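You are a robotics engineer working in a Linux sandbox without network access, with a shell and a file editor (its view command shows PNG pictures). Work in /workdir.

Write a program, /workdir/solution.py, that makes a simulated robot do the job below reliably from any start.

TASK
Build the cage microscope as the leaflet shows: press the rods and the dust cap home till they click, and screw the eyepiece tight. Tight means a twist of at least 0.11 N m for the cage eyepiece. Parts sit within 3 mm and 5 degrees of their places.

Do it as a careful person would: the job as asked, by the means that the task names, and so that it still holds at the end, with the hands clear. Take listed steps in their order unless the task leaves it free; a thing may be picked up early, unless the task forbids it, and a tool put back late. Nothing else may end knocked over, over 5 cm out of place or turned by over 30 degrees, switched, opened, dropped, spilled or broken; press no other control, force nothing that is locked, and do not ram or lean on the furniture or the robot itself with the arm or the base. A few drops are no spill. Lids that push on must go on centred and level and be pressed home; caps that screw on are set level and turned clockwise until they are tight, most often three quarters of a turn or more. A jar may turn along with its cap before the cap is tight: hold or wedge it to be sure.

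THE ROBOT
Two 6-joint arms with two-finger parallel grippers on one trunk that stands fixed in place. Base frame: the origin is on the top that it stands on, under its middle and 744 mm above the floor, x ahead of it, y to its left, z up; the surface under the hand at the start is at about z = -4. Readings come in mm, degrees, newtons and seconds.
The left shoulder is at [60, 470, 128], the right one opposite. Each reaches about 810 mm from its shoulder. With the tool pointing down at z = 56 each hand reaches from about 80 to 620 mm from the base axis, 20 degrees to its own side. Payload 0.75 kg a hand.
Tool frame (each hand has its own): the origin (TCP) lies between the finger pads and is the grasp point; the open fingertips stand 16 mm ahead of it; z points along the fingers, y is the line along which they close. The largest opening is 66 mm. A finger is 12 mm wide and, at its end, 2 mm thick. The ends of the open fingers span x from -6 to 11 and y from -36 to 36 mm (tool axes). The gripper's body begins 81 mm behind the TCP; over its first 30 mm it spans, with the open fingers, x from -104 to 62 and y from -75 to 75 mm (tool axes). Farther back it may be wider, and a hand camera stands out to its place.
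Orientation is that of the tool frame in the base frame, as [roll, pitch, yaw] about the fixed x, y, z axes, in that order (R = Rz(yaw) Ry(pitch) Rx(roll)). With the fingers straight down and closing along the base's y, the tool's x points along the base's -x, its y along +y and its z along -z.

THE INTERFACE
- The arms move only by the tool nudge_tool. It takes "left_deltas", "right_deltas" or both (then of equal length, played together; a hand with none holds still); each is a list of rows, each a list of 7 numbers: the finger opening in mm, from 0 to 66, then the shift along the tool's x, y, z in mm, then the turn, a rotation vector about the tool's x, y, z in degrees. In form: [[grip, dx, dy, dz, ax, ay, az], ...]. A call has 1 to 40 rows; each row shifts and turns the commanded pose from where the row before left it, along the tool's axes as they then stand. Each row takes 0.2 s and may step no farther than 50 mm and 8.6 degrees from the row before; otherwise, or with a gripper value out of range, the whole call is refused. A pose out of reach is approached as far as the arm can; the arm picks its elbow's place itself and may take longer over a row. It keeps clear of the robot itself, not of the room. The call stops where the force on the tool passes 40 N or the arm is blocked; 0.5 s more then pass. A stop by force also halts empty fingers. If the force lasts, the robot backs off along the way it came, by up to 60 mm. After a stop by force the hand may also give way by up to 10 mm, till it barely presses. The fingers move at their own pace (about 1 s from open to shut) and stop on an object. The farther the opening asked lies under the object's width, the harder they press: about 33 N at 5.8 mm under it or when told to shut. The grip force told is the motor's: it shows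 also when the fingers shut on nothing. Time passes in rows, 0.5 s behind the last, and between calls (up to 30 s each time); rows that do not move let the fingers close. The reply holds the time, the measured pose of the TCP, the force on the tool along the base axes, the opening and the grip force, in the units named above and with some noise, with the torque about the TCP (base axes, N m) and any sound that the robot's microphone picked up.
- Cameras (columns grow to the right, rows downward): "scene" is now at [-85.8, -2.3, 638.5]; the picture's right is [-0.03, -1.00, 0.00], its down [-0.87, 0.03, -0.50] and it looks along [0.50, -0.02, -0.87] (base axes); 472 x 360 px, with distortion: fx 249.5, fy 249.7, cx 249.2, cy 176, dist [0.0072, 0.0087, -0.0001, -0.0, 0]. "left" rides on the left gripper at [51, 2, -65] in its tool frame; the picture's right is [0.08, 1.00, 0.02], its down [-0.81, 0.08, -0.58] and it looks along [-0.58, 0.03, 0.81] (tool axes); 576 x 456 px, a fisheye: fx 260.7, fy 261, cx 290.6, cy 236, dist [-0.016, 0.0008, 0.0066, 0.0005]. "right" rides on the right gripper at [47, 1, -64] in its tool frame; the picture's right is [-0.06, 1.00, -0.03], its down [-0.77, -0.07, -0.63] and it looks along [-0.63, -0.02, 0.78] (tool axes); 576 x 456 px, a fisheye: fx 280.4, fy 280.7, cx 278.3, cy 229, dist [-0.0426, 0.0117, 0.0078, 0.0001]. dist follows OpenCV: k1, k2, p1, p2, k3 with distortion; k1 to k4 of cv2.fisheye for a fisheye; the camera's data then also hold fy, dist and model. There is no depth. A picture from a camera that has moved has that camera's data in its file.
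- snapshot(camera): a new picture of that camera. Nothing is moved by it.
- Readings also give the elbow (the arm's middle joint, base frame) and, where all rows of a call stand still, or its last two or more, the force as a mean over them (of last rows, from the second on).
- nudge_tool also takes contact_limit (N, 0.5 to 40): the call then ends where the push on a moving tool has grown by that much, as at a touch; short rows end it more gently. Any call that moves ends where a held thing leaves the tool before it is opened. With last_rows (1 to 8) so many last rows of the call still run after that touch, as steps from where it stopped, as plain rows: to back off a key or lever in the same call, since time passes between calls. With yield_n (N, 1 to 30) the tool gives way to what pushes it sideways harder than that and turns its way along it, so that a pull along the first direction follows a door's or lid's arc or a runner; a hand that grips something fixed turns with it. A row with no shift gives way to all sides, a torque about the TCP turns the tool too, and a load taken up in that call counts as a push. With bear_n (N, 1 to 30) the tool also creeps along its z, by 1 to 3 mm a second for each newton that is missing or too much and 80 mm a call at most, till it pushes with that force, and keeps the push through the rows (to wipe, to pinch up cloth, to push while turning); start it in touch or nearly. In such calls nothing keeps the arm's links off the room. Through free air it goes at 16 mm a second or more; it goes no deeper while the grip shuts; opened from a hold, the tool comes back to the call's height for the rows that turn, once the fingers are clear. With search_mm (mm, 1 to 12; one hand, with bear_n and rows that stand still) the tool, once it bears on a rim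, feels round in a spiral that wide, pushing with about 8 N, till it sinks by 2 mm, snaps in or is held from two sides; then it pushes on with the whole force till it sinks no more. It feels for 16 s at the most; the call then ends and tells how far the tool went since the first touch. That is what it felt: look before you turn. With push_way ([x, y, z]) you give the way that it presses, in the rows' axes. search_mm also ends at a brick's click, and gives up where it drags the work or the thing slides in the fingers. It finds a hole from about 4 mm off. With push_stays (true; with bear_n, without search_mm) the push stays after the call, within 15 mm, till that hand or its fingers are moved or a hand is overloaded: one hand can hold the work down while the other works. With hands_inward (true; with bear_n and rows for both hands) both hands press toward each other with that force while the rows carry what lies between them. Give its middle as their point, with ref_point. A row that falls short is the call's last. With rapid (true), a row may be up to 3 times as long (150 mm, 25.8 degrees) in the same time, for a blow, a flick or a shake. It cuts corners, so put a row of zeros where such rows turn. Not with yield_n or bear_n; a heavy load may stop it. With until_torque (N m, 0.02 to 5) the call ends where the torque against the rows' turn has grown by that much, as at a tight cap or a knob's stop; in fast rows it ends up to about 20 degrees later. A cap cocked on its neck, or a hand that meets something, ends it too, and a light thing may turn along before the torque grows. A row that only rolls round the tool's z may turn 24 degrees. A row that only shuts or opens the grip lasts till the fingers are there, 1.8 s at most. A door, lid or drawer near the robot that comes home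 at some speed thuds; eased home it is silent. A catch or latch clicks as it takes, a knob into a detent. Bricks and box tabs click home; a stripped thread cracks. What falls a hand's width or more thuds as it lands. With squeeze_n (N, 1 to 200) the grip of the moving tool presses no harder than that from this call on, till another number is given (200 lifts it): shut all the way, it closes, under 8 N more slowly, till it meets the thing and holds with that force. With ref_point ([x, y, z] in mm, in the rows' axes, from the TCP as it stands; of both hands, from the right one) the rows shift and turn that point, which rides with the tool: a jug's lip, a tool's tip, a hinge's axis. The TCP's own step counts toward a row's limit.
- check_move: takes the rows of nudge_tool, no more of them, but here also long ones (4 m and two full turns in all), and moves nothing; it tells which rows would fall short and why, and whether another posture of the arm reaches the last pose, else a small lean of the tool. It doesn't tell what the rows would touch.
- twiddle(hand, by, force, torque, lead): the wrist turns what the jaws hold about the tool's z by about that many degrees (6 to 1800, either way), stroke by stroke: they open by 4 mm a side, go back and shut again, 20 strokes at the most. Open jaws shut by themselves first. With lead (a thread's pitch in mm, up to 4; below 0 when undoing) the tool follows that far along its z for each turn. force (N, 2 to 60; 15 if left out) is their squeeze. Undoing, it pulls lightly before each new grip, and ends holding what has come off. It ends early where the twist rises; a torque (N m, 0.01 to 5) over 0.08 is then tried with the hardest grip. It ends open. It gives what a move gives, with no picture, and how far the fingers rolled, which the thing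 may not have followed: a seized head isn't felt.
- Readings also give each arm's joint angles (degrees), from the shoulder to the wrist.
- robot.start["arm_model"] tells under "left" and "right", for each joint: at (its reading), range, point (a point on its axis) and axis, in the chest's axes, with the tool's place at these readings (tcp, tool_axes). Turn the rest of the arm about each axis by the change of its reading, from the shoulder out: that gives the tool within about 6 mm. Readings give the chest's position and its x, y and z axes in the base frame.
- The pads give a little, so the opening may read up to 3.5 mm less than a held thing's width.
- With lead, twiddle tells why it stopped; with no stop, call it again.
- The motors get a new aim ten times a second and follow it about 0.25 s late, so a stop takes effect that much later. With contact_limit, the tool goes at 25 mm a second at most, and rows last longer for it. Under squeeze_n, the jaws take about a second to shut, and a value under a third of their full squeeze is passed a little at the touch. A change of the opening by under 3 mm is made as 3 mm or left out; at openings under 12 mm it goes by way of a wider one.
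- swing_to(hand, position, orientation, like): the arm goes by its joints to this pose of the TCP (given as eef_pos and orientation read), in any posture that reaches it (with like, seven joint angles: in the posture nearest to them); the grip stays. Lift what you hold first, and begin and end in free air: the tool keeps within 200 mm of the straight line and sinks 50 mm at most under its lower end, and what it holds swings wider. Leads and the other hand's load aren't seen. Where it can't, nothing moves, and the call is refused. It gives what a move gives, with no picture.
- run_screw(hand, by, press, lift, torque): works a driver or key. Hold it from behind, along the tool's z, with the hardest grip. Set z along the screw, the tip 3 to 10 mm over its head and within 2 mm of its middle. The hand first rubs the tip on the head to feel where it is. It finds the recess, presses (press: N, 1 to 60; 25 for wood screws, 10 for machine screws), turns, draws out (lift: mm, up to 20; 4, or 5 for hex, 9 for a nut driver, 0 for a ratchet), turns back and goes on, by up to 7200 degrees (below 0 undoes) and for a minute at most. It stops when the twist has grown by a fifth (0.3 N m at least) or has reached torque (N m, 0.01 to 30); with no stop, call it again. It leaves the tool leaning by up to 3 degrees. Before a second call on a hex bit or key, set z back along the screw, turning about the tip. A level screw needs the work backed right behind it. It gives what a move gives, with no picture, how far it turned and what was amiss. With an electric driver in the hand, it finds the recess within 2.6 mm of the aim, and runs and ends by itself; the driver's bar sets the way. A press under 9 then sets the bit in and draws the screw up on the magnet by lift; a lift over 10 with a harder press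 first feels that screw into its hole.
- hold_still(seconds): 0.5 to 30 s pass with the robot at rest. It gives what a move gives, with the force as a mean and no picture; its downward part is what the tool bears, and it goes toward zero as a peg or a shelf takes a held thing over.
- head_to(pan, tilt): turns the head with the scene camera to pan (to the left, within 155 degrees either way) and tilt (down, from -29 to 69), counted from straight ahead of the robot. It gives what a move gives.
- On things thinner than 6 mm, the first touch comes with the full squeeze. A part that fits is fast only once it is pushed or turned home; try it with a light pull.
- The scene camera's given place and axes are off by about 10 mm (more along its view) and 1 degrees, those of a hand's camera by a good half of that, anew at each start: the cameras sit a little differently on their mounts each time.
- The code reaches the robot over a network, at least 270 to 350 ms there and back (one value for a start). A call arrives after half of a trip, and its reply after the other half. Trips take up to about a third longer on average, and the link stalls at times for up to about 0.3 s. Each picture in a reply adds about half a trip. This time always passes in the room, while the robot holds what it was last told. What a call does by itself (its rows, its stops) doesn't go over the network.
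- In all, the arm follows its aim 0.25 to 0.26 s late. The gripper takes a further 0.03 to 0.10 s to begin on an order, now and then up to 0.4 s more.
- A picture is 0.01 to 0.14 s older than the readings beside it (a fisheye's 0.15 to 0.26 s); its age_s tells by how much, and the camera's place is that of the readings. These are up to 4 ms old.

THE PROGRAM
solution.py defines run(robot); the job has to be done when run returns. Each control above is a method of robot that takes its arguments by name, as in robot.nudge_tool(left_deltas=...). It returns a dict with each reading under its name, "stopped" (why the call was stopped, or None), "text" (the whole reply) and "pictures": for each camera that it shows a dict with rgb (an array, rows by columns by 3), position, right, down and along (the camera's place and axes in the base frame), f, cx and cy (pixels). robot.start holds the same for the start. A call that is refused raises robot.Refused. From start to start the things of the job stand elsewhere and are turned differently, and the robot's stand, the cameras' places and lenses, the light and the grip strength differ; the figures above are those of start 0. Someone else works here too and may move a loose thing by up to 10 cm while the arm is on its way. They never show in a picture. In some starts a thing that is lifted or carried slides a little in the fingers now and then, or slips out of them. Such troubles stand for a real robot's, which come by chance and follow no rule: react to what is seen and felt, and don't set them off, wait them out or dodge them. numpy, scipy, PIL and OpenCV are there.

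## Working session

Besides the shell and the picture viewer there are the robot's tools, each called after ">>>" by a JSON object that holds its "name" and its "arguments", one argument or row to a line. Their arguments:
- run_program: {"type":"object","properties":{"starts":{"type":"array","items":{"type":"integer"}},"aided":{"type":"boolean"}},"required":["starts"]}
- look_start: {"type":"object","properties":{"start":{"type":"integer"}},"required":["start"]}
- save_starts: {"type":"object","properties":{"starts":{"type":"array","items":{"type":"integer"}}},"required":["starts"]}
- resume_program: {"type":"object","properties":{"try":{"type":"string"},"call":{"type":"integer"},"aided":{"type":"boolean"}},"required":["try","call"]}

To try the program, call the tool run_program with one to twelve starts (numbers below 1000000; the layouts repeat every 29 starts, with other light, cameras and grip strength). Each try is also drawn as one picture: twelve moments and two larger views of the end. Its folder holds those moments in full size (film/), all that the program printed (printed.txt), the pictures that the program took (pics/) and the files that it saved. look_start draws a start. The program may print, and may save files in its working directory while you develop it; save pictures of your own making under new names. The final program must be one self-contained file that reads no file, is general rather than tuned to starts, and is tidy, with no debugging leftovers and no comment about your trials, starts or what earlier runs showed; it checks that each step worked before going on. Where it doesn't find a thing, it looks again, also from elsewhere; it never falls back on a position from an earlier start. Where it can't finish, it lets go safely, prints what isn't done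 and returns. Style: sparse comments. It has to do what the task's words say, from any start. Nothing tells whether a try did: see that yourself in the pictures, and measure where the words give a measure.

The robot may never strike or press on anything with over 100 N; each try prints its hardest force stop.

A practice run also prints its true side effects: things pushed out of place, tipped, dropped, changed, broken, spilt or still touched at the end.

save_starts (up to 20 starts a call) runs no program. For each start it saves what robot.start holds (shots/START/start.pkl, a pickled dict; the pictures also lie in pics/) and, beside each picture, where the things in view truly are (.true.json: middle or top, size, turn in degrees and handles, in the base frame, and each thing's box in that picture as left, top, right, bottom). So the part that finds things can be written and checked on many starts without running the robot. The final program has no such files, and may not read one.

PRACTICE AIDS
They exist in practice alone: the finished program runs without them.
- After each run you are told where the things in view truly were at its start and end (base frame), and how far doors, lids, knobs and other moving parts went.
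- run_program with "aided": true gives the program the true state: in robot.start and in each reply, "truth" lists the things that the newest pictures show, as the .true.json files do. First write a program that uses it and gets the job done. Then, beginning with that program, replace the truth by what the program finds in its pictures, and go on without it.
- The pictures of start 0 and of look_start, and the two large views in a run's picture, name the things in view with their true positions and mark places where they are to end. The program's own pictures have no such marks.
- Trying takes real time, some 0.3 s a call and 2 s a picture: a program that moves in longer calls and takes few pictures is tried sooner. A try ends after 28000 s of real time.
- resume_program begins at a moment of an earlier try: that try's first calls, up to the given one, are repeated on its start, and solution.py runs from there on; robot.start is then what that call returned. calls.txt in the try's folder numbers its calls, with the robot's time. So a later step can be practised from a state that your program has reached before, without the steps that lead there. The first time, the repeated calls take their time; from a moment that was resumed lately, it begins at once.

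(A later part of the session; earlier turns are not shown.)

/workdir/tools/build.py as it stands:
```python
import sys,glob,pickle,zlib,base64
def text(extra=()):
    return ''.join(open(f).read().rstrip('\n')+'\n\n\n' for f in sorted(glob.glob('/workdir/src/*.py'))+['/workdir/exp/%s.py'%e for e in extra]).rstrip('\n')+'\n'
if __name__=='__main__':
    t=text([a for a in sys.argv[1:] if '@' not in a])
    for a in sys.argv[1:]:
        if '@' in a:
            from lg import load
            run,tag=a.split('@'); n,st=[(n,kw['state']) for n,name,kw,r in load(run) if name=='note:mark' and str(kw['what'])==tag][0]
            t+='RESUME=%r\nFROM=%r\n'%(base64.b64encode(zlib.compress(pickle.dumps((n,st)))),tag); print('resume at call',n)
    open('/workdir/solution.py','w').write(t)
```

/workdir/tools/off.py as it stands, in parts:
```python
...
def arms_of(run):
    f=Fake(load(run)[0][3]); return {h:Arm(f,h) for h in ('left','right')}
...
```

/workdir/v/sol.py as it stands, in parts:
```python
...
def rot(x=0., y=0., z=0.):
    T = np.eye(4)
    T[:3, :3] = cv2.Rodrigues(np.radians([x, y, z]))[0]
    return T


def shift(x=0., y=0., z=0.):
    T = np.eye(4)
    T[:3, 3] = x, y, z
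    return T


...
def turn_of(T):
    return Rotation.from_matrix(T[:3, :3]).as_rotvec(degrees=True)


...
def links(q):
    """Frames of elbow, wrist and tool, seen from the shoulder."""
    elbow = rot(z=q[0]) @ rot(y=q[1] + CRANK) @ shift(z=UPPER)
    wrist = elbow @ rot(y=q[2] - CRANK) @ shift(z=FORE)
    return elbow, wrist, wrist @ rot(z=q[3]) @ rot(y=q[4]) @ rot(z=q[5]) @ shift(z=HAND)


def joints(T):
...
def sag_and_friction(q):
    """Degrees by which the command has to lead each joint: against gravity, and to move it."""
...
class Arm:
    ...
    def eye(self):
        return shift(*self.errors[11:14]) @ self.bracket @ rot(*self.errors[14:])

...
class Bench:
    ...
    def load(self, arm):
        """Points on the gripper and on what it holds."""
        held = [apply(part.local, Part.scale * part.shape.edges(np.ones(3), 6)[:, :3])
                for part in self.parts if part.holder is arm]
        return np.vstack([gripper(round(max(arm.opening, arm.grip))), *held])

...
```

View /workdir/v/a.png

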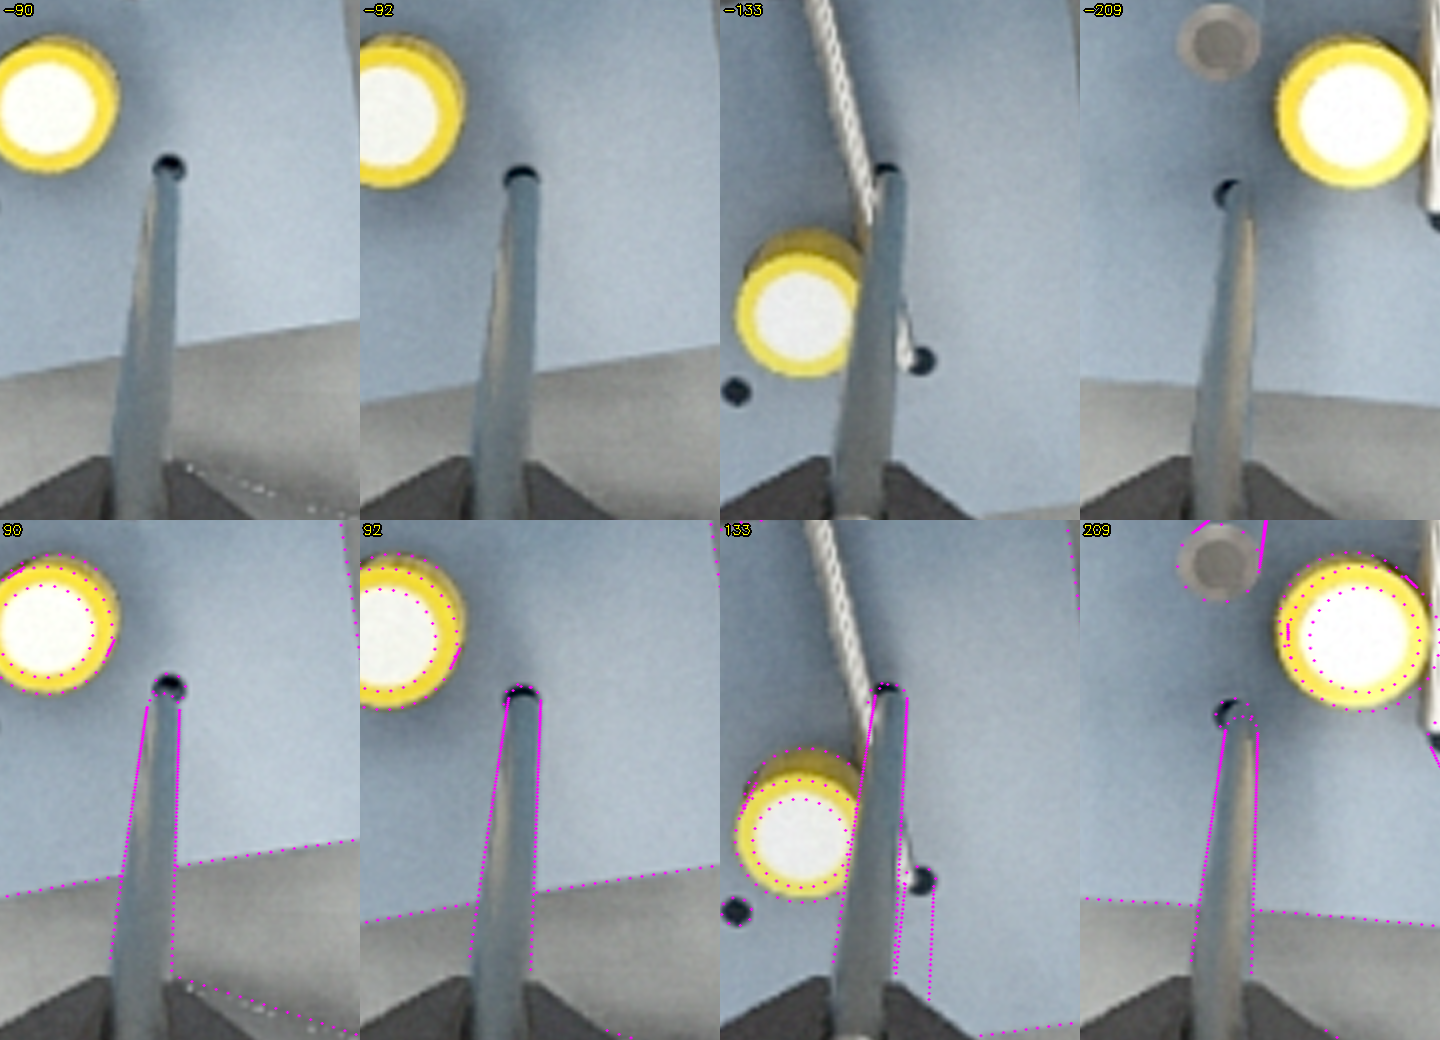

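```bash
cd /workdir && cat exp/e7.py tools/t8.py; cat > tools/j.py <<'EOF'
# j.py RUN from to : joints cmd vs measured
from off import *
run=sys.argv[1]; a,b=int(sys.argv[2]),int(sys.argv[3]); L=load(run)
arms=arms_of(run) if L[0][3]['pictures'] else None
cmd={}; last={}
def q_of(r,h):
    T=shift(*(np.array(r[h+'_eef_pos'])-[60,470 if h=='left' else -470,128])); T[:3,:3]=Rotation.from_euler('xyz',r[h+'_orientation'],degrees=True).as_matrix(); return joints(T)
for n,name,kw,r in L:
    if name.startswith('note') and 'state' in kw:
        for d in kw['state']['arms']: cmd[d['side']]=links(d['aim'])[2]
    if name=='swing_to':
        h=kw['hand']; cmd[h]=links(q_of({h+'_eef_pos':kw['position'],h+'_orientation':kw['orientation']},h))[2]
    if name=='nudge_tool':
        h='left' if 'left_deltas' in kw else 'right'
        if h not in cmd: continue
        for row in kw[h+'_deltas']: cmd[h]=cmd[h]@shift(*row[1:4])@rot(*row[4:])
        q=q_of(r,h); sag,fr=sag_and_friction(q)
        if a<=n<=b and h in last: print(n,len(kw[h+'_deltas']),'lead0',(joints(cmd[h])-last[h]-sag),'dq',q-last[h],'left',(joints(cmd[h])-q-sag),'F',r[h+'_contact_force'], fr[1].round(2))
        last[h]=q
EOF
python3 tools/j.py 13 171 186
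```

```text
def run(robot):
    robot=Log(robot); L=Arm(robot,'left'); R=Arm(robot,'right')
    home(L);home(R)
    A=R; T=tool_at([300,-20,120],40,20); jmove(A,shift(z=40)@T); A.move(T,6)
    def trial(tag,fn,n=8):
        print(tag); Q=[];P=[]
        for i in range(n):
            q=A.q; p=apply(A.pose(),[0,0,12]); fn(i); Q.append(A.q-q); P.append(rot(z=-A.q[0])[:3,:3]@(apply(A.pose(),[0,0,12])-p))
        print(np.c_[Q,P].T)
    trial('still',lambda i:A.send([A.aim],1),4)
    trial('shoulder .15',lambda i:A.send([A.aim+[0,.15,0,0,0,0]],1),12)
    trial('shoulder .15 slow',lambda i:A.send(np.linspace(A.aim,A.aim+[0,.15,0,0,0,0],7)[1:],3),12)
    trial('waist .1',lambda i:A.send([A.aim+[.1,0,0,0,0,0]],1),14)
    trial('elbow .15',lambda i:A.send([A.aim+[0,0,.15,0,0,0]],1),12)
    trial('q4 .1',lambda i:A.send([A.aim+[0,0,0,0,.1,0]],1),12)
    trial('q3 .1',lambda i:A.send([A.aim+[0,0,0,.1,0,0]],1),12)
    trial('tiny',lambda i:A.send([A.aim+[0,0,0,0,0,.01]],1),8)
import sys; sys.path[:0]=['tools','exp']
from lg import *; from vis0 import *
np.set_printoptions(suppress=True,precision=2,linewidth=200,sign=' ',floatmode='fixed')
C={};H=sys.argv[2];a,b=int(sys.argv[3]),int(sys.argv[4])
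for n,name,kw,r in load(sys.argv[1]):
    if name=='start':
        C={h:tool(r,h) for h in('left','right')}; st=r
    if name=='swing_to': C[kw['hand']]=pose(kw['position'],Ro.from_euler('xyz',kw['orientation'],degrees=True).as_matrix())
    if name=='nudge_tool':
        for h in C:
            for row in kw.get(h+'_deltas',[]): C[h]=C[h]@p6(np.array(row[1:]))
            if h+'_deltas' in kw and h==H and a<=n<=b:
                q=ik(tool(r,h),h); print(n,len(kw[h+'_deltas']),r['time_s'],q,ik(C[h],h)-q,joints(r,h)[3:],ik(C[h],h)[3:])
171 2 lead0 [ 0.42 -1.25  1.3  -0.56 -0.89  0.65] dq [-0.01 -0.08  0.37 -0.34 -0.57  0.5 ] left [ 0.43 -1.18  0.92 -0.23 -0.33  0.15] F [5.5, -11.5, 2.1] 0.8
172 2 lead0 [ 0.32 -0.    0.47 -0.23 -0.33  0.15] dq [ 0.04 -0.04 -0.28 -0.13  0.31 -0.08] left [ 0.28  0.04  0.75 -0.1  -0.63  0.23] F [-5.8, 10.0, -2.3] 0.79
173 2 lead0 [ 0.36  0.88  0.   -0.1  -0.63  0.23] dq [-0.02  0.47 -0.19  0.   -0.28 -0.  ] left [ 0.38  0.41  0.19 -0.1  -0.36  0.23] F [-5.0, 8.6, -1.8] 0.8
174 2 lead0 [ 0.44 -1.12  0.92 -0.1  -0.35  0.23] dq [ 0.01 -0.35  0.65 -0.01 -0.43  0.12] left [ 0.43 -0.76  0.27 -0.09  0.08  0.11] F [3.3, -11.1, 1.8] 0.8
175 2 lead0 [ 0.49 -1.09  0.87 -0.09  0.08  0.11] dq [ 0.06 -0.5   0.91 -0.09 -0.47  0.19] left [ 0.43 -0.59 -0.04  0.    0.55 -0.08] F [5.6, -11.9, 2.7] 0.79
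176 2 lead0 [ 0.42 -0.94  0.62  0.    0.55 -0.08] dq [ 0.04 -0.3   0.64  0.13 -0.05 -0.03] left [ 0.38 -0.64 -0.02 -0.13  0.6  -0.05] F [4.6, -9.5, 1.2] 0.79
177 2 lead0 [ 0.   -0.   -0.76 -0.13  0.6  -0.05] dq [ 0.    0.03 -0.17 -0.01  0.28 -0.  ] left [-0.   -0.03 -0.59 -0.12  0.32 -0.05] F [-0.2, 0.4, -1.2] 0.79
178 2 lead0 [ 0.    0.84 -0.96 -0.12  0.32 -0.05] dq [-0.01  0.17 -0.83 -0.06  0.58 -0.07] left [ 0.01  0.67 -0.13 -0.06 -0.26  0.02] F [-5.3, 9.8, -3.4] 0.79
179 2 lead0 [ 0.3   1.11 -0.93 -0.06 -0.26  0.02] dq [ 0.01  0.17 -0.29  0.03 -0.58  0.07] left [ 0.29  0.94 -0.64 -0.09  0.32 -0.05] F [-2.6, 5.7, -0.1] 0.79
180 2 lead0 [ 0.   -0.84  0.95 -0.09  0.31 -0.05] dq [-0.01 -0.04  0.57 -0.04  0.17 -0.04] left [ 0.01 -0.81  0.38 -0.05  0.15 -0.01] F [4.0, -10.0, 1.8] 0.79
181 2 lead0 [ 0.3  -0.   -0.65 -0.05  0.15 -0.01] dq [-0.01 -0.08 -0.35  0.08  0.37 -0.05] left [ 0.31  0.08 -0.29 -0.13 -0.22  0.04] F [-2.4, 4.9, -3.5] 0.79
182 2 lead0 [-0.    1.02 -0.8  -0.13 -0.21  0.04] dq [-0.   -0.01  0.02 -0.03 -0.79  0.07] left [ 0.    1.03 -0.82 -0.1   0.58 -0.03] F [-1.2, 2.9, -0.9] 0.79
183 2 lead0 [ 0.   -0.91  1.06 -0.1   0.57 -0.03] dq [ 0.01 -0.52  1.52  0.09 -0.15  0.02] left [-0.01 -0.39 -0.47 -0.19  0.72 -0.05] F [5.7, -11.6, 1.8] 0.79
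184 7 lead0 [ 0.05  1.19 -0.16 -0.21 -0.77 -0.29] dq [-0.02  0.29  0.15  0.09 -0.65  0.01] left [ 0.06  0.9  -0.31 -0.29 -0.12 -0.29] F [-2.5, 6.0, -1.0] 0.79
185 8 lead0 [ 0.11 -0.91  3.18 -0.33 -2.76  0.52] dq [ 0.02 -0.69  3.08 -0.14 -2.95  0.28] left [ 0.09 -0.22  0.1  -0.19  0.19  0.23] F [4.7, -8.3, 4.6] 0.79
186 4 lead0 [ 0.09  0.2   0.33 -0.14  0.26  0.23] dq [-0.05 -0.01  0.02 -0.05  0.15  0.26] left [ 0.14  0.2   0.31 -0.09  0.11 -0.02] F [-1.3, 1.7, 2.0] 0.79
```

```bash
cd /workdir && cat runs/012_start0/printed.txt | head -90
```

```text
still
[[ 0.   -0.01  0.    0.  ]
 [ 0.   -0.01  0.    0.  ]
 [ 0.    0.04  0.    0.  ]
 [ 0.   -0.    0.    0.  ]
 [ 0.   -0.03  0.    0.  ]
 [ 0.   -0.    0.    0.  ]
 [ 0.   -0.09  0.    0.  ]
 [ 0.   -0.04  0.    0.  ]
 [ 0.   -0.1   0.    0.  ]]
shoulder .15
[[-0.03  0.   -0.16 -0.1  -0.02  0.04  0.04 -0.01  0.    0.01 -0.03  0.01]
 [ 0.09  0.09  0.24  0.01  0.11  0.03  0.49  0.01  0.18  0.06  0.15  0.34]
 [ 0.12 -0.01  0.05  0.07  0.06  0.09  0.08 -0.01 -0.01 -0.01  0.07 -0.08]
 [ 0.02 -0.01  0.25  0.09 -0.08 -0.03 -0.16  0.    0.07 -0.01  0.03 -0.05]
 [-0.23 -0.09  0.16 -0.12 -0.14 -0.11  0.74  0.   -0.1  -0.05 -0.35  0.33]
 [-0.11  0.02 -0.05 -0.04 -0.04  0.07  0.2  -0.01 -0.11  0.02 -0.01  0.07]
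 [ 0.18  0.31 -0.97  0.03  0.16 -0.04 -3.18  0.04  0.31  0.18  0.83 -0.93]
 [-0.13  0.03 -0.7  -0.53 -0.38  0.31 -0.4  -0.09  0.27  0.08 -0.06 -0.17]
 [-1.3  -0.7  -2.74 -0.4  -1.2  -0.7  -5.57 -0.   -1.51 -0.4  -1.39 -2.83]]
shoulder .15 slow
[[ 0.01 -0.01 -0.    0.01  0.    0.05 -0.03 -0.01  0.01 -0.02  0.01 -0.  ]
 [ 0.    0.06  0.15  0.1   0.36  0.13  0.02 -0.03  0.05 -0.08  0.44 -0.02]
 [-0.02  0.17 -0.08  0.02 -0.13  0.15 -0.04  0.12 -0.03  0.28  0.04  0.09]
 [-0.07 -0.04 -0.2  -0.05  0.26 -0.06  0.04  0.04 -0.    0.05  0.06 -0.02]
 [ 0.06 -0.45  0.37 -0.1   0.45 -0.15 -0.35 -0.23 -0.01 -0.36  0.5  -0.29]
 [-0.05  0.05  0.3   0.15 -0.02  0.03 -0.04 -0.01  0.01 -0.11  0.03  0.03]
 [-0.05  0.72 -0.96  0.22 -1.19 -0.28  1.41  0.21  0.18 -0.14 -2.34  0.58]
 [-0.15 -0.02 -0.78 -0.01  0.65  0.32 -0.03  0.09  0.08  0.16  0.11  0.03]
 [ 0.1  -1.09 -1.12 -0.9  -2.94 -1.91  0.32 -0.29 -0.2  -0.69 -4.65 -0.09]]
waist .1
[[-0.01  0.03 -0.01 -0.02  0.05  0.09  0.1   0.15  0.    0.15  0.1   0.12  0.    0.14]
 [ 0.16  0.03 -0.03  0.07 -0.01 -0.03 -0.05  0.15  0.    0.12  0.03 -0.08 -0.02  0.05]
 [-0.13 -0.04  0.08 -0.06  0.01  0.07  0.12 -0.12  0.   -0.02 -0.02  0.06  0.03 -0.04]
 [-0.06 -0.14 -0.03  0.06  0.01 -0.   -0.01  0.03  0.    0.01  0.06 -0.05  0.03  0.05]
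 [ 0.23  0.09 -0.04  0.07 -0.01 -0.04 -0.07  0.18  0.    0.02 -0.27  0.15 -0.03  0.08]
 [-0.07  0.2   0.12 -0.05 -0.06 -0.    0.01 -0.07  0.    0.15  0.07  0.04 -0.11  0.01]
 [-0.24 -0.06 -0.28 -0.02  0.02 -0.15 -0.28 -0.08  0.    0.04  1.09 -0.75 -0.04 -0.04]
 [-0.32 -0.16 -0.13  0.01  0.45  0.82  0.87  1.31  0.    1.35  1.14  0.88  0.1   1.31]
 [-0.81  0.   -0.2  -0.41  0.   -0.1  -0.2  -0.81  0.   -0.91  0.01  0.19 -0.   -0.31]]
elbow .15
[[ 0.1   0.01  0.05 -0.02  0.    0.08  0.   -0.02 -0.01  0.    0.02 -0.  ]
 [-0.03  0.02  0.   -0.04  0.08 -0.01  0.   -0.03 -0.   -0.   -0.02  0.04]
 [ 0.04 -0.03  0.12  0.38 -0.13  0.09  0.    0.35  0.17  0.17  0.09 -0.06]
 [-0.05 -0.   -0.09  0.05  0.04 -0.16  0.   -0.01 -0.04  0.04  0.31  0.  ]
 [ 0.12  0.01 -0.2  -0.26  0.5  -0.11  0.   -0.33  0.19 -0.08  0.46  0.02]
 [ 0.03  0.    0.12 -0.1  -0.04  0.08  0.   -0.06  0.03  0.   -0.45 -0.01]
 [-0.57  0.09  0.12 -1.04 -1.17  0.02  0.   -0.63 -1.61 -0.64 -2.17  0.22]
 [ 0.74  0.04  0.25  0.11 -0.04  0.2   0.   -0.05 -0.25  0.17  1.   -0.01]
 [-0.11 -0.   -0.49 -1.61 -0.32 -0.19  0.   -1.5  -1.12 -0.91 -0.83  0.  ]]
q4 .1
[[-0.04  0.    0.02 -0.03  0.    0.04  0.    0.   -0.02 -0.01 -0.01  0.01]
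 [ 0.02  0.   -0.01 -0.05  0.    0.03  0.    0.    0.01 -0.02  0.01  0.  ]
 [ 0.18  0.    0.15  0.1   0.   -0.04  0.    0.   -0.01  0.03 -0.01 -0.02]
 [ 0.05  0.   -0.08 -0.05  0.   -0.11  0.    0.   -0.07  0.    0.   -0.02]
 [-0.11  0.   -0.23  0.42  0.    0.07  0.    0.    0.5  -0.01  0.    0.04]
 [-0.04  0.    0.09 -0.11  0.    0.1   0.    0.   -0.   -0.   -0.01  0.11]
 [-0.61  0.    0.02 -2.05  0.   -0.01  0.    0.   -1.74 -0.09  0.04 -0.  ]
 [-0.14  0.   -0.01 -0.55  0.   -0.02  0.    0.   -0.52 -0.04 -0.09 -0.  ]
 [-1.11  0.   -0.59 -0.42  0.    0.    0.    0.   -0.32 -0.    0.    0.1 ]]
q3 .1
[[-0.02  0.    0.04  0.    0.    0.   -0.04  0.03 -0.02  0.    0.   -0.01]
 [ 0.02  0.   -0.    0.    0.    0.   -0.04  0.01  0.03  0.    0.    0.01]
 [-0.02  0.    0.03  0.    0.    0.    0.05 -0.04 -0.    0.    0.   -0.02]
 [ 0.44  0.   -0.11  0.    0.    0.    0.48 -0.05  0.06  0.    0.    0.62]
 [ 0.13  0.    0.03  0.    0.    0.    0.23  0.16  0.06  0.    0.    0.06]
 [-0.07  0.    0.1   0.    0.    0.   -0.01  0.04 -0.05  0.    0.   -0.05]
 [-0.52  0.   -0.23  0.    0.    0.   -1.17 -0.38 -0.24  0.    0.   -0.24]
 [ 1.17  0.   -0.01  0.    0.    0.    1.12  0.05  0.02  0.    0.    1.87]
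 [-0.42  0.   -0.1   0.    0.    0.   -0.32 -0.   -0.3   0.    0.   -0.32]]
tiny
[[ 0.    0.    0.    0.    0.    0.    0.    0.  ]
 [ 0.    0.    0.    0.    0.    0.03  0.    0.  ]
 [ 0.    0.    0.    0.    0.    0.04  0.    0.  ]
 [ 0.    0.    0.    0.    0.   -0.01  0.    0.  ]
 [ 0.    0.    0.    0.    0.   -0.06  0.    0.  ]
 [ 0.    0.    0.    0.    0.    0.01  0.    0.  ]
 [ 0.    0.    0.    0.    0.   -0.    0.    0.  ]
 [ 0.    0.    0.    0.    0.   -0.    0.    0.  ]
 [ 0.    0.    0.    0.    0.   -0.4   0.    0.  ]]
```

```bash
cd /workdir && cat > tools/j.py <<'EOF'
# j.py RUN from to : joints cmd vs measured
from off import *
np.set_printoptions(suppress=True,precision=2,linewidth=200,sign=' ',floatmode='fixed')
def q_of(r,h):
    T=shift(*(np.array(r[h+'_eef_pos'])-[60,470 if h=='left' else -470,128])); T[:3,:3]=Rotation.from_euler('xyz',r[h+'_orientation'],degrees=True).as_matrix(); return joints(T)
def J6(q):
    T=links(q)[2]; return np.array([np.r_[((U:=links(q+.01*e)[2])-T)[:3,3]/1000,np.radians(turn_of(U@inv(T)))] for e in np.eye(6)]).T/np.radians(.01)
def calls(run):
    cmd={}; last={}
    for n,name,kw,r in load(run):
        if name.startswith('note') and 'state' in kw:
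            for d in kw['state']['arms']: cmd[d['side']]=links(d['aim'])[2]
        if name=='swing_to':
            h=kw['hand']; cmd[h]=links(q_of({h+'_eef_pos':kw['position'],h+'_orientation':kw['orientation']},h))[2]
        if name=='nudge_tool':
            h='left' if 'left_deltas' in kw else 'right'
            if h not in cmd: continue
            c0=joints(cmd[h])
            for row in kw[h+'_deltas']: cmd[h]=cmd[h]@shift(*row[1:4])@rot(*row[4:])
            q=q_of(r,h); tau=-J6(q).T@np.r_[r[h+'_contact_force'],r[h+'_wrist_torque']]
            if h in last: yield dict(n=n,h=h,rows=len(kw[h+'_deltas']),q=q,q0=last[h],cmd=joints(cmd[h]),cmd0=c0,tau=tau,r=r,kw=kw)
            last[h]=q
if __name__=='__main__':
    run=sys.argv[1]; a,b=int(sys.argv[2]),int(sys.argv[3])
    for c in calls(run):
        if a<=c['n']<=b: print(c['n'],'dcmd',(c['cmd']-c['cmd0'])[:5],'dq',(c['q']-c['q0'])[:5],'left',(c['cmd']-c['q']-sag_and_friction(c['q'])[0])[:5],'tau',c['tau'][:5])
EOF
python3 tools/j.py 13 171 184;python3 tools/j.py 12 6 100
```

```text
171 dcmd [ 0.70 -0.30  0.96 -0.51 -0.86] dq [-0.01 -0.08  0.37 -0.34 -0.57] left [ 0.43 -1.18  0.92 -0.23 -0.33] tau [-0.02  0.81  2.73 -0.01  2.53]
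172 dcmd [-0.11  1.18 -0.46 -0.00  0.00] dq [ 0.04 -0.04 -0.28 -0.13  0.31] left [ 0.28  0.04  0.75 -0.10 -0.63] tau [ 0.43 -0.90 -2.54  0.05 -2.26]
173 dcmd [ 0.08  0.83 -0.75 -0.00 -0.00] dq [-0.02  0.47 -0.19  0.00 -0.28] left [ 0.38  0.41  0.19 -0.10 -0.36] tau [ 0.39 -0.91 -2.34  0.06 -2.13]
174 dcmd [ 0.06 -1.52  0.73  0.00  0.00] dq [ 0.01 -0.35  0.65 -0.01 -0.43] left [ 0.43 -0.76  0.27 -0.09  0.08] tau [ 1.02  0.79  2.52  0.40  2.34]
175 dcmd [ 0.06 -0.32  0.60  0.00 -0.00] dq [ 0.06 -0.50  0.91 -0.09 -0.47] left [ 0.43 -0.59 -0.04  0.00  0.55] tau [ 0.09  1.22  3.09  0.14  2.68]
176 dcmd [-0.01 -0.35  0.66 -0.00  0.00] dq [ 0.04 -0.30  0.64  0.13 -0.05] left [ 0.38 -0.64 -0.02 -0.13  0.60] tau [ 0.04  0.63  2.38  0.14  2.31]
177 dcmd [-0.38  0.64 -0.74  0.00  0.00] dq [ 0.00  0.03 -0.17 -0.01  0.28] left [-0.00 -0.03 -0.59 -0.12  0.32] tau [ 0.06 -0.63 -0.43 -0.03 -0.09]
178 dcmd [ 0.00  0.87 -0.37 -0.00  0.00] dq [-0.01  0.17 -0.83 -0.06  0.58] left [ 0.01  0.67 -0.13 -0.06 -0.26] tau [ 0.31 -1.56 -2.89 -0.06 -2.24]
179 dcmd [ 0.29  0.44 -0.80  0.00  0.00] dq [ 0.01  0.17 -0.29  0.03 -0.58] left [ 0.29  0.94 -0.64 -0.09  0.32] tau [-0.12  0.05 -1.12 -0.04 -1.29]
180 dcmd [-0.29 -1.78  1.59 -0.00 -0.00] dq [-0.01 -0.04  0.57 -0.04  0.17] left [ 0.01 -0.81  0.38 -0.05  0.15] tau [ 0.44  0.84  2.46  0.23  2.24]
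181 dcmd [ 0.29  0.81 -1.03  0.00  0.00] dq [-0.01 -0.08 -0.35  0.08  0.37] left [ 0.31  0.08 -0.29 -0.13 -0.22] tau [-0.01 -1.79 -2.00 -0.06 -1.13]
182 dcmd [-0.31  0.94 -0.50 -0.00 -0.00] dq [-0.00 -0.01  0.02 -0.03 -0.79] left [ 0.00  1.03 -0.82 -0.10  0.58] tau [-0.07 -0.50 -0.89 -0.05 -0.72]
183 dcmd [-0.00 -1.94  1.88 -0.00 -0.00] dq [ 0.01 -0.52  1.52  0.09 -0.15] left [-0.01 -0.39 -0.47 -0.19  0.72] tau [-0.04  0.78  2.86  0.06  2.66]
184 dcmd [ 0.06  1.58  0.30 -0.01 -1.50] dq [-0.02  0.29  0.15  0.09 -0.65] left [ 0.06  0.90 -0.31 -0.29 -0.12] tau [-0.22 -0.59 -1.61 -0.20 -1.46]
6 dcmd [ 0.00  0.00  0.00 -0.00  0.00] dq [-0.01 -0.01  0.04 -0.00 -0.03] left [-0.42  0.65  0.28  0.05  0.03] tau [-0.51  1.53  1.26 -0.10  0.28]
7 dcmd [ 0.00  0.00  0.00  0.00  0.00] dq [ 0.00  0.00  0.00  0.00  0.00] left [-0.42  0.65  0.28  0.05  0.03] tau [-0.07  1.35  1.23  0.09  0.33]
8 dcmd [ 0.00  0.00  0.00  0.00  0.00] dq [ 0.00  0.00  0.00  0.00  0.00] left [-0.42  0.65  0.28  0.05  0.03] tau [-0.55  1.33  1.24 -0.13  0.34]
9 dcmd [ 0.00  0.15 -0.00  0.00 -0.00] dq [-0.03  0.09  0.12  0.02 -0.23] left [-0.38  0.71  0.16  0.02  0.26] tau [ 0.12  1.18  1.13  0.13  0.30]
10 dcmd [ 0.00  0.15  0.00 -0.00 -0.00] dq [ 0.00  0.09 -0.01 -0.01 -0.09] left [-0.39  0.77  0.17  0.03  0.35] tau [ 0.41  1.20  1.36  0.24  0.46]
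11 dcmd [ 0.00  0.15 -0.00  0.00  0.00] dq [-0.16  0.24  0.05  0.25  0.16] left [-0.23  0.67  0.12 -0.21  0.19] tau [-0.34  1.01  0.79 -0.02  0.12]
12 dcmd [ 0.00  0.15  0.00  0.00 -0.00] dq [-0.10  0.01  0.07  0.09 -0.12] left [-0.14  0.82  0.05 -0.31  0.31] tau [-0.37  1.34  1.01 -0.01  0.17]
13 dcmd [-0.00  0.15 -0.00  0.00  0.00] dq [-0.02  0.11  0.06 -0.08 -0.14] left [-0.12  0.86 -0.01 -0.23  0.45] tau [-0.43  1.12  0.91 -0.13  0.25]
14 dcmd [ 0.00  0.15  0.00 -0.00 -0.00] dq [ 0.04  0.03  0.09 -0.03 -0.11] left [-0.16  0.97 -0.10 -0.20  0.57] tau [-0.50  1.24  1.05 -0.19  0.24]
15 dcmd [ 0.00  0.15  0.00  0.00  0.00] dq [ 0.04  0.49  0.08 -0.16  0.74] left [-0.19  0.63 -0.19 -0.04 -0.18] tau [ 0.33 -0.49 -1.57  0.10 -0.92]
16 dcmd [ 0.00  0.15  0.00 -0.00  0.00] dq [-0.01  0.01 -0.01  0.00  0.00] left [-0.18  0.78 -0.18 -0.04 -0.18] tau [-0.06 -0.10 -0.82 -0.01 -0.61]
17 dcmd [ 0.00  0.15  0.00 -0.00 -0.00] dq [ 0.00  0.18 -0.01  0.07 -0.10] left [-0.19  0.74 -0.17 -0.11 -0.08] tau [-0.04  0.21 -1.10 -0.11 -0.85]
18 dcmd [ 0.00  0.15  0.00  0.00  0.00] dq [ 0.01  0.06 -0.01 -0.01 -0.05] left [-0.20  0.84 -0.17 -0.11 -0.04] tau [-0.36  0.66 -0.22 -0.12 -0.46]
19 dcmd [ 0.00  0.15  0.00 -0.00 -0.00] dq [-0.03  0.15  0.07  0.03 -0.35] left [-0.17  0.84 -0.23 -0.14  0.32] tau [-0.35  0.43 -0.22 -0.15 -0.36]
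20 dcmd [-0.00  0.15  0.00  0.00 -0.00] dq [ 0.01  0.34 -0.08 -0.05  0.33] left [-0.18  0.65 -0.16 -0.09 -0.01] tau [ 0.22 -0.04 -1.09 -0.08 -0.71]
21 dcmd [ 0.00  0.15  0.00 -0.00 -0.00] dq [ 0.01  0.00 -0.02 -0.07  0.06] left [-0.19  0.80 -0.13 -0.01 -0.07] tau [ 0.24  0.53 -0.49  0.01 -0.57]
22 dcmd [ 0.00  0.15 -0.00 -0.00  0.00] dq [-0.01  0.06  0.17 -0.04 -0.45] left [-0.18  0.89 -0.30  0.02  0.38] tau [ 0.01  0.81  0.59 -0.01  0.08]
23 dcmd [ 0.00  0.15 -0.00  0.00  0.00] dq [-0.00  0.15 -0.08 -0.20  0.37] left [-0.18  0.89 -0.22  0.23  0.01] tau [ 0.29  0.79  0.04  0.12 -0.23]
24 dcmd [ 0.00  0.15  0.00 -0.00 -0.00] dq [ 0.01  0.10  0.02 -0.05 -0.10] left [-0.19  0.93 -0.23  0.27  0.11] tau [ 0.26  1.03  0.73  0.12  0.07]
25 dcmd [ 0.00  0.15  0.00 -0.00 -0.00] dq [ 0.00  0.36 -0.13  0.26  0.45] left [-0.19  0.73 -0.10  0.02 -0.35] tau [ 0.03  0.22 -1.06 -0.04 -0.79]
26 dcmd [ 0.00  0.15 -0.00 -0.00  0.00] dq [ 0.05  0.13  0.15 -0.06 -0.15] left [-0.24  0.74 -0.26  0.08 -0.20] tau [-0.04  0.69 -0.52 -0.05 -0.68]
27 dcmd [ 0.00  0.15  0.00 -0.00 -0.00] dq [-0.03  0.02 -0.04  0.04 -0.35] left [-0.21  0.87 -0.22  0.04  0.16] tau [-0.32  0.93  1.20 -0.02  0.45]
28 dcmd [ 0.00  0.15 -0.00  0.00  0.00] dq [-0.01 -0.03  0.12  0.04 -0.23] left [-0.20  1.04 -0.34  0.00  0.39] tau [-0.50  0.86  1.30 -0.06  0.57]
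29 dcmd [ 0.00  0.15  0.00 -0.00 -0.00] dq [ 0.01  0.05 -0.03 -0.00 -0.01] left [-0.21  1.15 -0.30  0.01  0.40] tau [-0.17  1.11  1.12  0.05  0.32]
30 dcmd [ 0.00  0.15 -0.00  0.00  0.00] dq [-0.02 -0.08  0.28  0.05 -0.36] left [-0.20  1.37 -0.59 -0.05  0.76] tau [ 0.27  0.71  0.90  0.15  0.30]
31 dcmd [ 0.00  0.15  0.00 -0.00 -0.00] dq [ 0.01  0.44  0.04  0.06  0.50] left [-0.21  1.08 -0.63 -0.11  0.25] tau [ 0.01  0.03 -0.67 -0.10 -0.54]
32 dcmd [ 0.00  0.15  0.00  0.00 -0.00] dq [-0.00 -0.02  0.09 -0.02 -0.29] left [-0.21  1.25 -0.72 -0.09  0.54] tau [ 0.15  0.72  0.76  0.09  0.21]
33 dcmd [ 0.10 -0.00  0.00 -0.00 -0.00] dq [-0.01  0.16 -0.13 -0.06  0.23] left [-0.10  1.09 -0.59 -0.03  0.32] tau [ 0.23  0.62 -0.07  0.09 -0.23]
34 dcmd [ 0.10  0.00  0.00  0.00  0.00] dq [ 0.03  0.03 -0.04 -0.14  0.09] left [-0.03  1.07 -0.55  0.11  0.23] tau [-0.10  0.39 -0.10  0.02 -0.18]
35 dcmd [ 0.10 -0.00  0.00 -0.00 -0.00] dq [-0.01 -0.03  0.08 -0.03 -0.04] left [ 0.07  1.09 -0.63  0.15  0.27] tau [ 0.61  0.29 -0.48  0.16 -0.45]
36 dcmd [ 0.10  0.00 -0.00  0.00  0.00] dq [-0.02  0.07 -0.06  0.06  0.07] left [ 0.19  1.02 -0.58  0.08  0.20] tau [ 0.52  0.04 -0.97  0.14 -0.74]
37 dcmd [ 0.10 -0.00  0.00  0.00  0.00] dq [ 0.05 -0.01  0.01  0.01 -0.01] left [ 0.24  1.03 -0.59  0.07  0.21] tau [-0.07 -0.09 -0.51 -0.03 -0.35]
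38 dcmd [ 0.10 -0.00  0.00  0.00 -0.00] dq [ 0.09 -0.03  0.07 -0.00 -0.04] left [ 0.25  1.06 -0.66  0.07  0.25] tau [ 0.23  0.10 -0.65  0.05 -0.51]
39 dcmd [ 0.10  0.00 -0.00 -0.00  0.00] dq [ 0.10 -0.05  0.12 -0.01 -0.07] left [ 0.25  1.10 -0.78  0.08  0.32] tau [ 0.51  0.43 -0.40  0.17 -0.42]
40 dcmd [ 0.10 -0.00  0.00  0.00  0.00] dq [ 0.15  0.15 -0.12  0.03  0.18] left [ 0.21  0.96 -0.66  0.05  0.14] tau [ 0.39  0.15 -1.01  0.09 -0.81]
41 dcmd [ 0.10  0.00  0.00  0.00  0.00] dq [ 0.00  0.00  0.00  0.00  0.00] left [ 0.31  0.96 -0.66  0.05  0.14] tau [ 0.44 -0.07 -1.22  0.06 -0.89]
42 dcmd [ 0.10 -0.00  0.00  0.00  0.00] dq [ 0.15  0.12 -0.02  0.01  0.02] left [ 0.26  0.84 -0.64  0.04  0.12] tau [ 0.53  0.26 -0.99  0.09 -0.84]
43 dcmd [ 0.10  0.00 -0.00  0.00  0.00] dq [ 0.10  0.03 -0.02  0.06 -0.27] left [ 0.26  0.81 -0.62 -0.02  0.39] tau [ 0.28  0.49 -0.00  0.08 -0.25]
44 dcmd [ 0.10 -0.00  0.00 -0.00 -0.00] dq [ 0.12 -0.08  0.06 -0.05  0.15] left [ 0.24  0.88 -0.68  0.03  0.24] tau [ 0.66  0.30 -0.99  0.13 -0.80]
45 dcmd [ 0.10  0.00 -0.00  0.00  0.00] dq [ 0.00 -0.02  0.03  0.03 -0.03] left [ 0.34  0.90 -0.71  0.01  0.27] tau [ 0.03 -0.25 -1.33 -0.13 -0.81]
46 dcmd [ 0.10  0.00 -0.00  0.00  0.00] dq [ 0.14  0.05 -0.04  0.05  0.08] left [ 0.30  0.85 -0.67 -0.04  0.18] tau [ 0.52 -0.06 -1.38  0.08 -0.93]
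47 dcmd [ 0.00  0.00  0.15 -0.00  0.00] dq [ 0.10 -0.03  0.04 -0.05  0.12] left [ 0.20  0.87 -0.56  0.00  0.06] tau [ 0.14  0.06 -0.95 -0.05 -0.67]
48 dcmd [ 0.00 -0.00  0.15 -0.00 -0.00] dq [ 0.01  0.02 -0.03 -0.00  0.01] left [ 0.19  0.86 -0.38  0.00  0.05] tau [-0.08  0.37 -0.33 -0.09 -0.45]
49 dcmd [ 0.00  0.00  0.15  0.00  0.00] dq [ 0.05  0.00  0.12 -0.09 -0.20] left [ 0.14  0.85 -0.35  0.09  0.25] tau [ 0.32  0.63  1.15  0.15  0.51]
50 dcmd [-0.00  0.00  0.15  0.00  0.00] dq [-0.02 -0.04  0.38  0.05 -0.26] left [ 0.16  0.90 -0.58  0.04  0.50] tau [ 0.15  0.46  1.27  0.09  0.66]
51 dcmd [ 0.00  0.00  0.15 -0.00 -0.00] dq [ 0.00  0.08 -0.13  0.04  0.50] left [ 0.15  0.82 -0.29 -0.00 -0.00] tau [ 0.09  0.65  0.40 -0.03  0.07]
52 dcmd [ 0.00  0.00  0.15 -0.00  0.00] dq [ 0.08 -0.01  0.09 -0.16 -0.11] left [ 0.08  0.83 -0.23  0.16  0.11] tau [ 0.25  1.20  1.21  0.12  0.35]
53 dcmd [-0.00 -0.00  0.15  0.00 -0.00] dq [ 0.00  0.00  0.00  0.00  0.00] left [ 0.08  0.83 -0.08  0.16  0.11] tau [ 0.50  1.13  1.67  0.27  0.70]
54 dcmd [ 0.00  0.00  0.15 -0.00  0.00] dq [-0.02 -0.03  0.35 -0.01 -0.33] left [ 0.10  0.86 -0.28  0.17  0.44] tau [ 0.05  0.55  1.06  0.04  0.49]
55 dcmd [ 0.00  0.00  0.15  0.00  0.00] dq [-0.01 -0.00  0.17 -0.04  0.19] left [ 0.10  0.86 -0.30  0.21  0.25] tau [ 0.32  0.80  1.25  0.10  0.52]
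56 dcmd [ 0.00  0.00  0.15  0.00  0.00] dq [ 0.00 -0.00  0.17  0.04 -0.08] left [ 0.10  0.86 -0.32  0.17  0.33] tau [ 0.47  0.68  0.96  0.16  0.33]
57 dcmd [ 0.00 -0.00  0.15 -0.00 -0.00] dq [ 0.02 -0.02  0.09  0.31  0.46] left [ 0.07  0.88 -0.27 -0.14 -0.13] tau [-0.43 -0.27 -0.94 -0.22 -0.51]
58 dcmd [-0.00  0.00  0.15  0.00  0.00] dq [-0.00  0.04 -0.06  0.00  0.02] left [ 0.08  0.84 -0.05 -0.15 -0.15] tau [-0.10  0.50  0.61  0.00  0.22]
59 dcmd [ 0.00 -0.00  0.00 -0.00  0.10] dq [-0.04  0.02  0.18  0.05 -0.11] left [ 0.11  0.83 -0.23 -0.19  0.06] tau [-0.33  0.99  1.28 -0.01  0.47]
60 dcmd [-0.00  0.00 -0.00  0.00  0.10] dq [ 0.00  0.00  0.00  0.00  0.00] left [ 0.11  0.83 -0.23 -0.19  0.16] tau [-0.45  0.84  1.67  0.02  0.81]
61 dcmd [ 0.00 -0.00  0.00 -0.00  0.10] dq [ 0.02 -0.01  0.15 -0.08 -0.23] left [ 0.09  0.83 -0.39 -0.11  0.49] tau [-0.15  0.36  0.95 -0.02  0.50]
62 dcmd [ 0.00  0.00  0.00 -0.00  0.10] dq [-0.03 -0.05  0.10 -0.05  0.42] left [ 0.12  0.88 -0.49 -0.06  0.16] tau [ 0.26 -0.11 -0.70  0.04 -0.42]
63 dcmd [ 0.00  0.00  0.00 -0.00  0.10] dq [ 0.00  0.00  0.00  0.00  0.00] left [ 0.12  0.88 -0.49 -0.06  0.26] tau [ 0.51 -0.07 -0.58  0.11 -0.34]
64 dcmd [-0.00  0.00  0.00  0.00  0.10] dq [ 0.04  0.03 -0.04 -0.11  0.07] left [ 0.08  0.86 -0.45  0.05  0.29] tau [ 0.33  0.75  0.57  0.18  0.07]
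65 dcmd [ 0.00  0.00  0.00  0.00  0.10] dq [ 0.00  0.00  0.00  0.00  0.00] left [ 0.08  0.86 -0.45  0.05  0.39] tau [ 0.22  0.76  0.85  0.16  0.28]
66 dcmd [ 0.00  0.00  0.00  0.00  0.10] dq [ 0.00  0.00  0.00  0.00  0.00] left [ 0.08  0.86 -0.45  0.05  0.49] tau [-0.17  0.74  0.77  0.00  0.24]
67 dcmd [ 0.00 -0.00  0.00  0.00  0.10] dq [-0.02  0.01 -0.01 -0.07  0.50] left [ 0.10  0.85 -0.44  0.12  0.09] tau [-0.17  0.07 -0.51 -0.13 -0.32]
68 dcmd [ 0.00 -0.00  0.00  0.00  0.10] dq [-0.01 -0.02  0.03  0.00 -0.01] left [ 0.11  0.86 -0.47  0.12  0.20] tau [ 0.36  0.04 -0.34  0.07 -0.23]
69 dcmd [-0.00  0.00  0.00  0.00  0.10] dq [-0.01  0.01 -0.01  0.00  0.00] left [ 0.12  0.86 -0.45  0.11  0.30] tau [ 0.22  0.95  0.66  0.14  0.04]
70 dcmd [ 0.00  0.00 -0.00 -0.00  0.10] dq [ 0.01  0.00 -0.02 -0.02  0.04] left [ 0.11  0.85 -0.43  0.14  0.36] tau [ 0.23  0.58  0.67  0.11  0.21]
71 dcmd [ 0.00  0.00  0.00  0.10  0.00] dq [-0.02  0.02 -0.02  0.44  0.13] left [ 0.13  0.83 -0.42 -0.21  0.22] tau [ 0.08  0.23 -0.15  0.05 -0.17]
72 dcmd [ 0.00 -0.00  0.00  0.10 -0.00] dq [ 0.00  0.00  0.00  0.00  0.00] left [ 0.13  0.83 -0.42 -0.11  0.22] tau [-0.05  0.52  0.36  0.02  0.11]
73 dcmd [ 0.00 -0.00  0.00  0.10 -0.00] dq [ 0.04 -0.00  0.03 -0.11  0.03] left [ 0.08  0.84 -0.45  0.11  0.19] tau [ 0.38  0.68 -0.10  0.12 -0.29]
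74 dcmd [ 0.00  0.00  0.00  0.10  0.00] dq [ 0.00  0.00  0.00  0.00  0.00] left [ 0.08  0.84 -0.45  0.21  0.19] tau [-0.29  0.58  0.10 -0.07 -0.15]
75 dcmd [ 0.00 -0.00  0.00  0.10  0.00] dq [ 0.00  0.00  0.00  0.00  0.00] left [ 0.08  0.84 -0.45  0.31  0.19] tau [ 0.60  0.49 -0.03  0.26 -0.22]
76 dcmd [ 0.00 -0.00  0.00  0.10  0.00] dq [ 0.00  0.00  0.00  0.00  0.00] left [ 0.08  0.84 -0.45  0.41  0.19] tau [ 0.59  0.07 -0.51  0.20 -0.39]
77 dcmd [ 0.00 -0.00  0.00  0.10 -0.00] dq [-0.04 -0.04  0.05  0.48  0.23] left [ 0.12  0.88 -0.50  0.02 -0.04] tau [ 0.39  0.06 -0.67  0.11 -0.45]
78 dcmd [ 0.00  0.00 -0.00  0.10  0.00] dq [ 0.03  0.01 -0.04 -0.05  0.16] left [ 0.09  0.86 -0.46  0.17 -0.20] tau [ 0.42 -0.43 -1.24  0.11 -0.71]
79 dcmd [-0.00 -0.00  0.00  0.10 -0.00] dq [-0.02  0.03 -0.00  0.06  0.06] left [ 0.11  0.83 -0.46  0.21 -0.26] tau [ 0.21 -0.69 -2.21 -0.04 -1.26]
80 dcmd [ 0.00  0.00 -0.00  0.10  0.00] dq [ 0.00  0.00  0.00  0.00  0.00] left [ 0.11  0.83 -0.46  0.31 -0.26] tau [ 0.39 -0.19 -1.58  0.05 -1.05]
81 dcmd [ 0.00  0.00 -0.00  0.10  0.00] dq [ 0.00  0.00  0.00  0.00  0.00] left [ 0.11  0.83 -0.46  0.41 -0.26] tau [-0.16  0.07 -1.06 -0.08 -0.79]
82 dcmd [-0.00 -0.00  0.00  0.10  0.00] dq [-0.01  0.01 -0.02  0.62  0.06] left [ 0.11  0.82 -0.44 -0.12 -0.32] tau [ 0.46 -0.02 -1.44  0.10 -1.04]
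83 dcmd [ 0.00  0.00  0.00  0.00 -0.00] dq [ 0.00  0.00  0.00  0.00  0.00] left [ 0.11  0.82 -0.44 -0.12 -0.32] tau [ 0.17 -0.25 -1.52  0.03 -0.96]
84 dcmd [ 0.00  0.00  0.00 -0.00  0.00] dq [ 0.00  0.00  0.00  0.00  0.00] left [ 0.11  0.82 -0.44 -0.12 -0.32] tau [ 0.14 -0.45 -1.30  0.01 -0.74]
85 dcmd [ 0.00  0.00  0.00 -0.00 -0.00] dq [ 0.00  0.00  0.00  0.00  0.00] left [ 0.11  0.82 -0.44 -0.12 -0.32] tau [ 0.37  0.09 -1.05  0.09 -0.77]
86 dcmd [ 0.00  0.00  0.00  0.00  0.00] dq [ 0.00  0.00  0.00  0.00  0.00] left [ 0.11  0.82 -0.44 -0.12 -0.32] tau [ 0.48 -0.30 -0.88  0.14 -0.55]
87 dcmd [ 0.00  0.00  0.00  0.00  0.00] dq [ 0.00  0.00  0.00  0.00  0.00] left [ 0.11  0.82 -0.44 -0.12 -0.32] tau [-0.21  0.02 -0.64 -0.05 -0.50]
88 dcmd [-0.00 -0.00  0.00  0.00  0.00] dq [ 0.00  0.03  0.04 -0.01 -0.06] left [ 0.11  0.79 -0.48 -0.11 -0.25] tau [ 0.16 -0.21 -1.77 -0.01 -1.16]
89 dcmd [ 0.00  0.00  0.00 -0.00  0.00] dq [ 0.00  0.00  0.00  0.00  0.00] left [ 0.11  0.79 -0.48 -0.11 -0.25] tau [ 0.08 -0.17 -1.92 -0.09 -1.26]
90 dcmd [ 0.00  0.00 -0.00  0.00  0.00] dq [ 0.00  0.00  0.00  0.00  0.00] left [ 0.11  0.79 -0.48 -0.11 -0.25] tau [-0.17 -0.16 -1.65 -0.12 -1.09]
```

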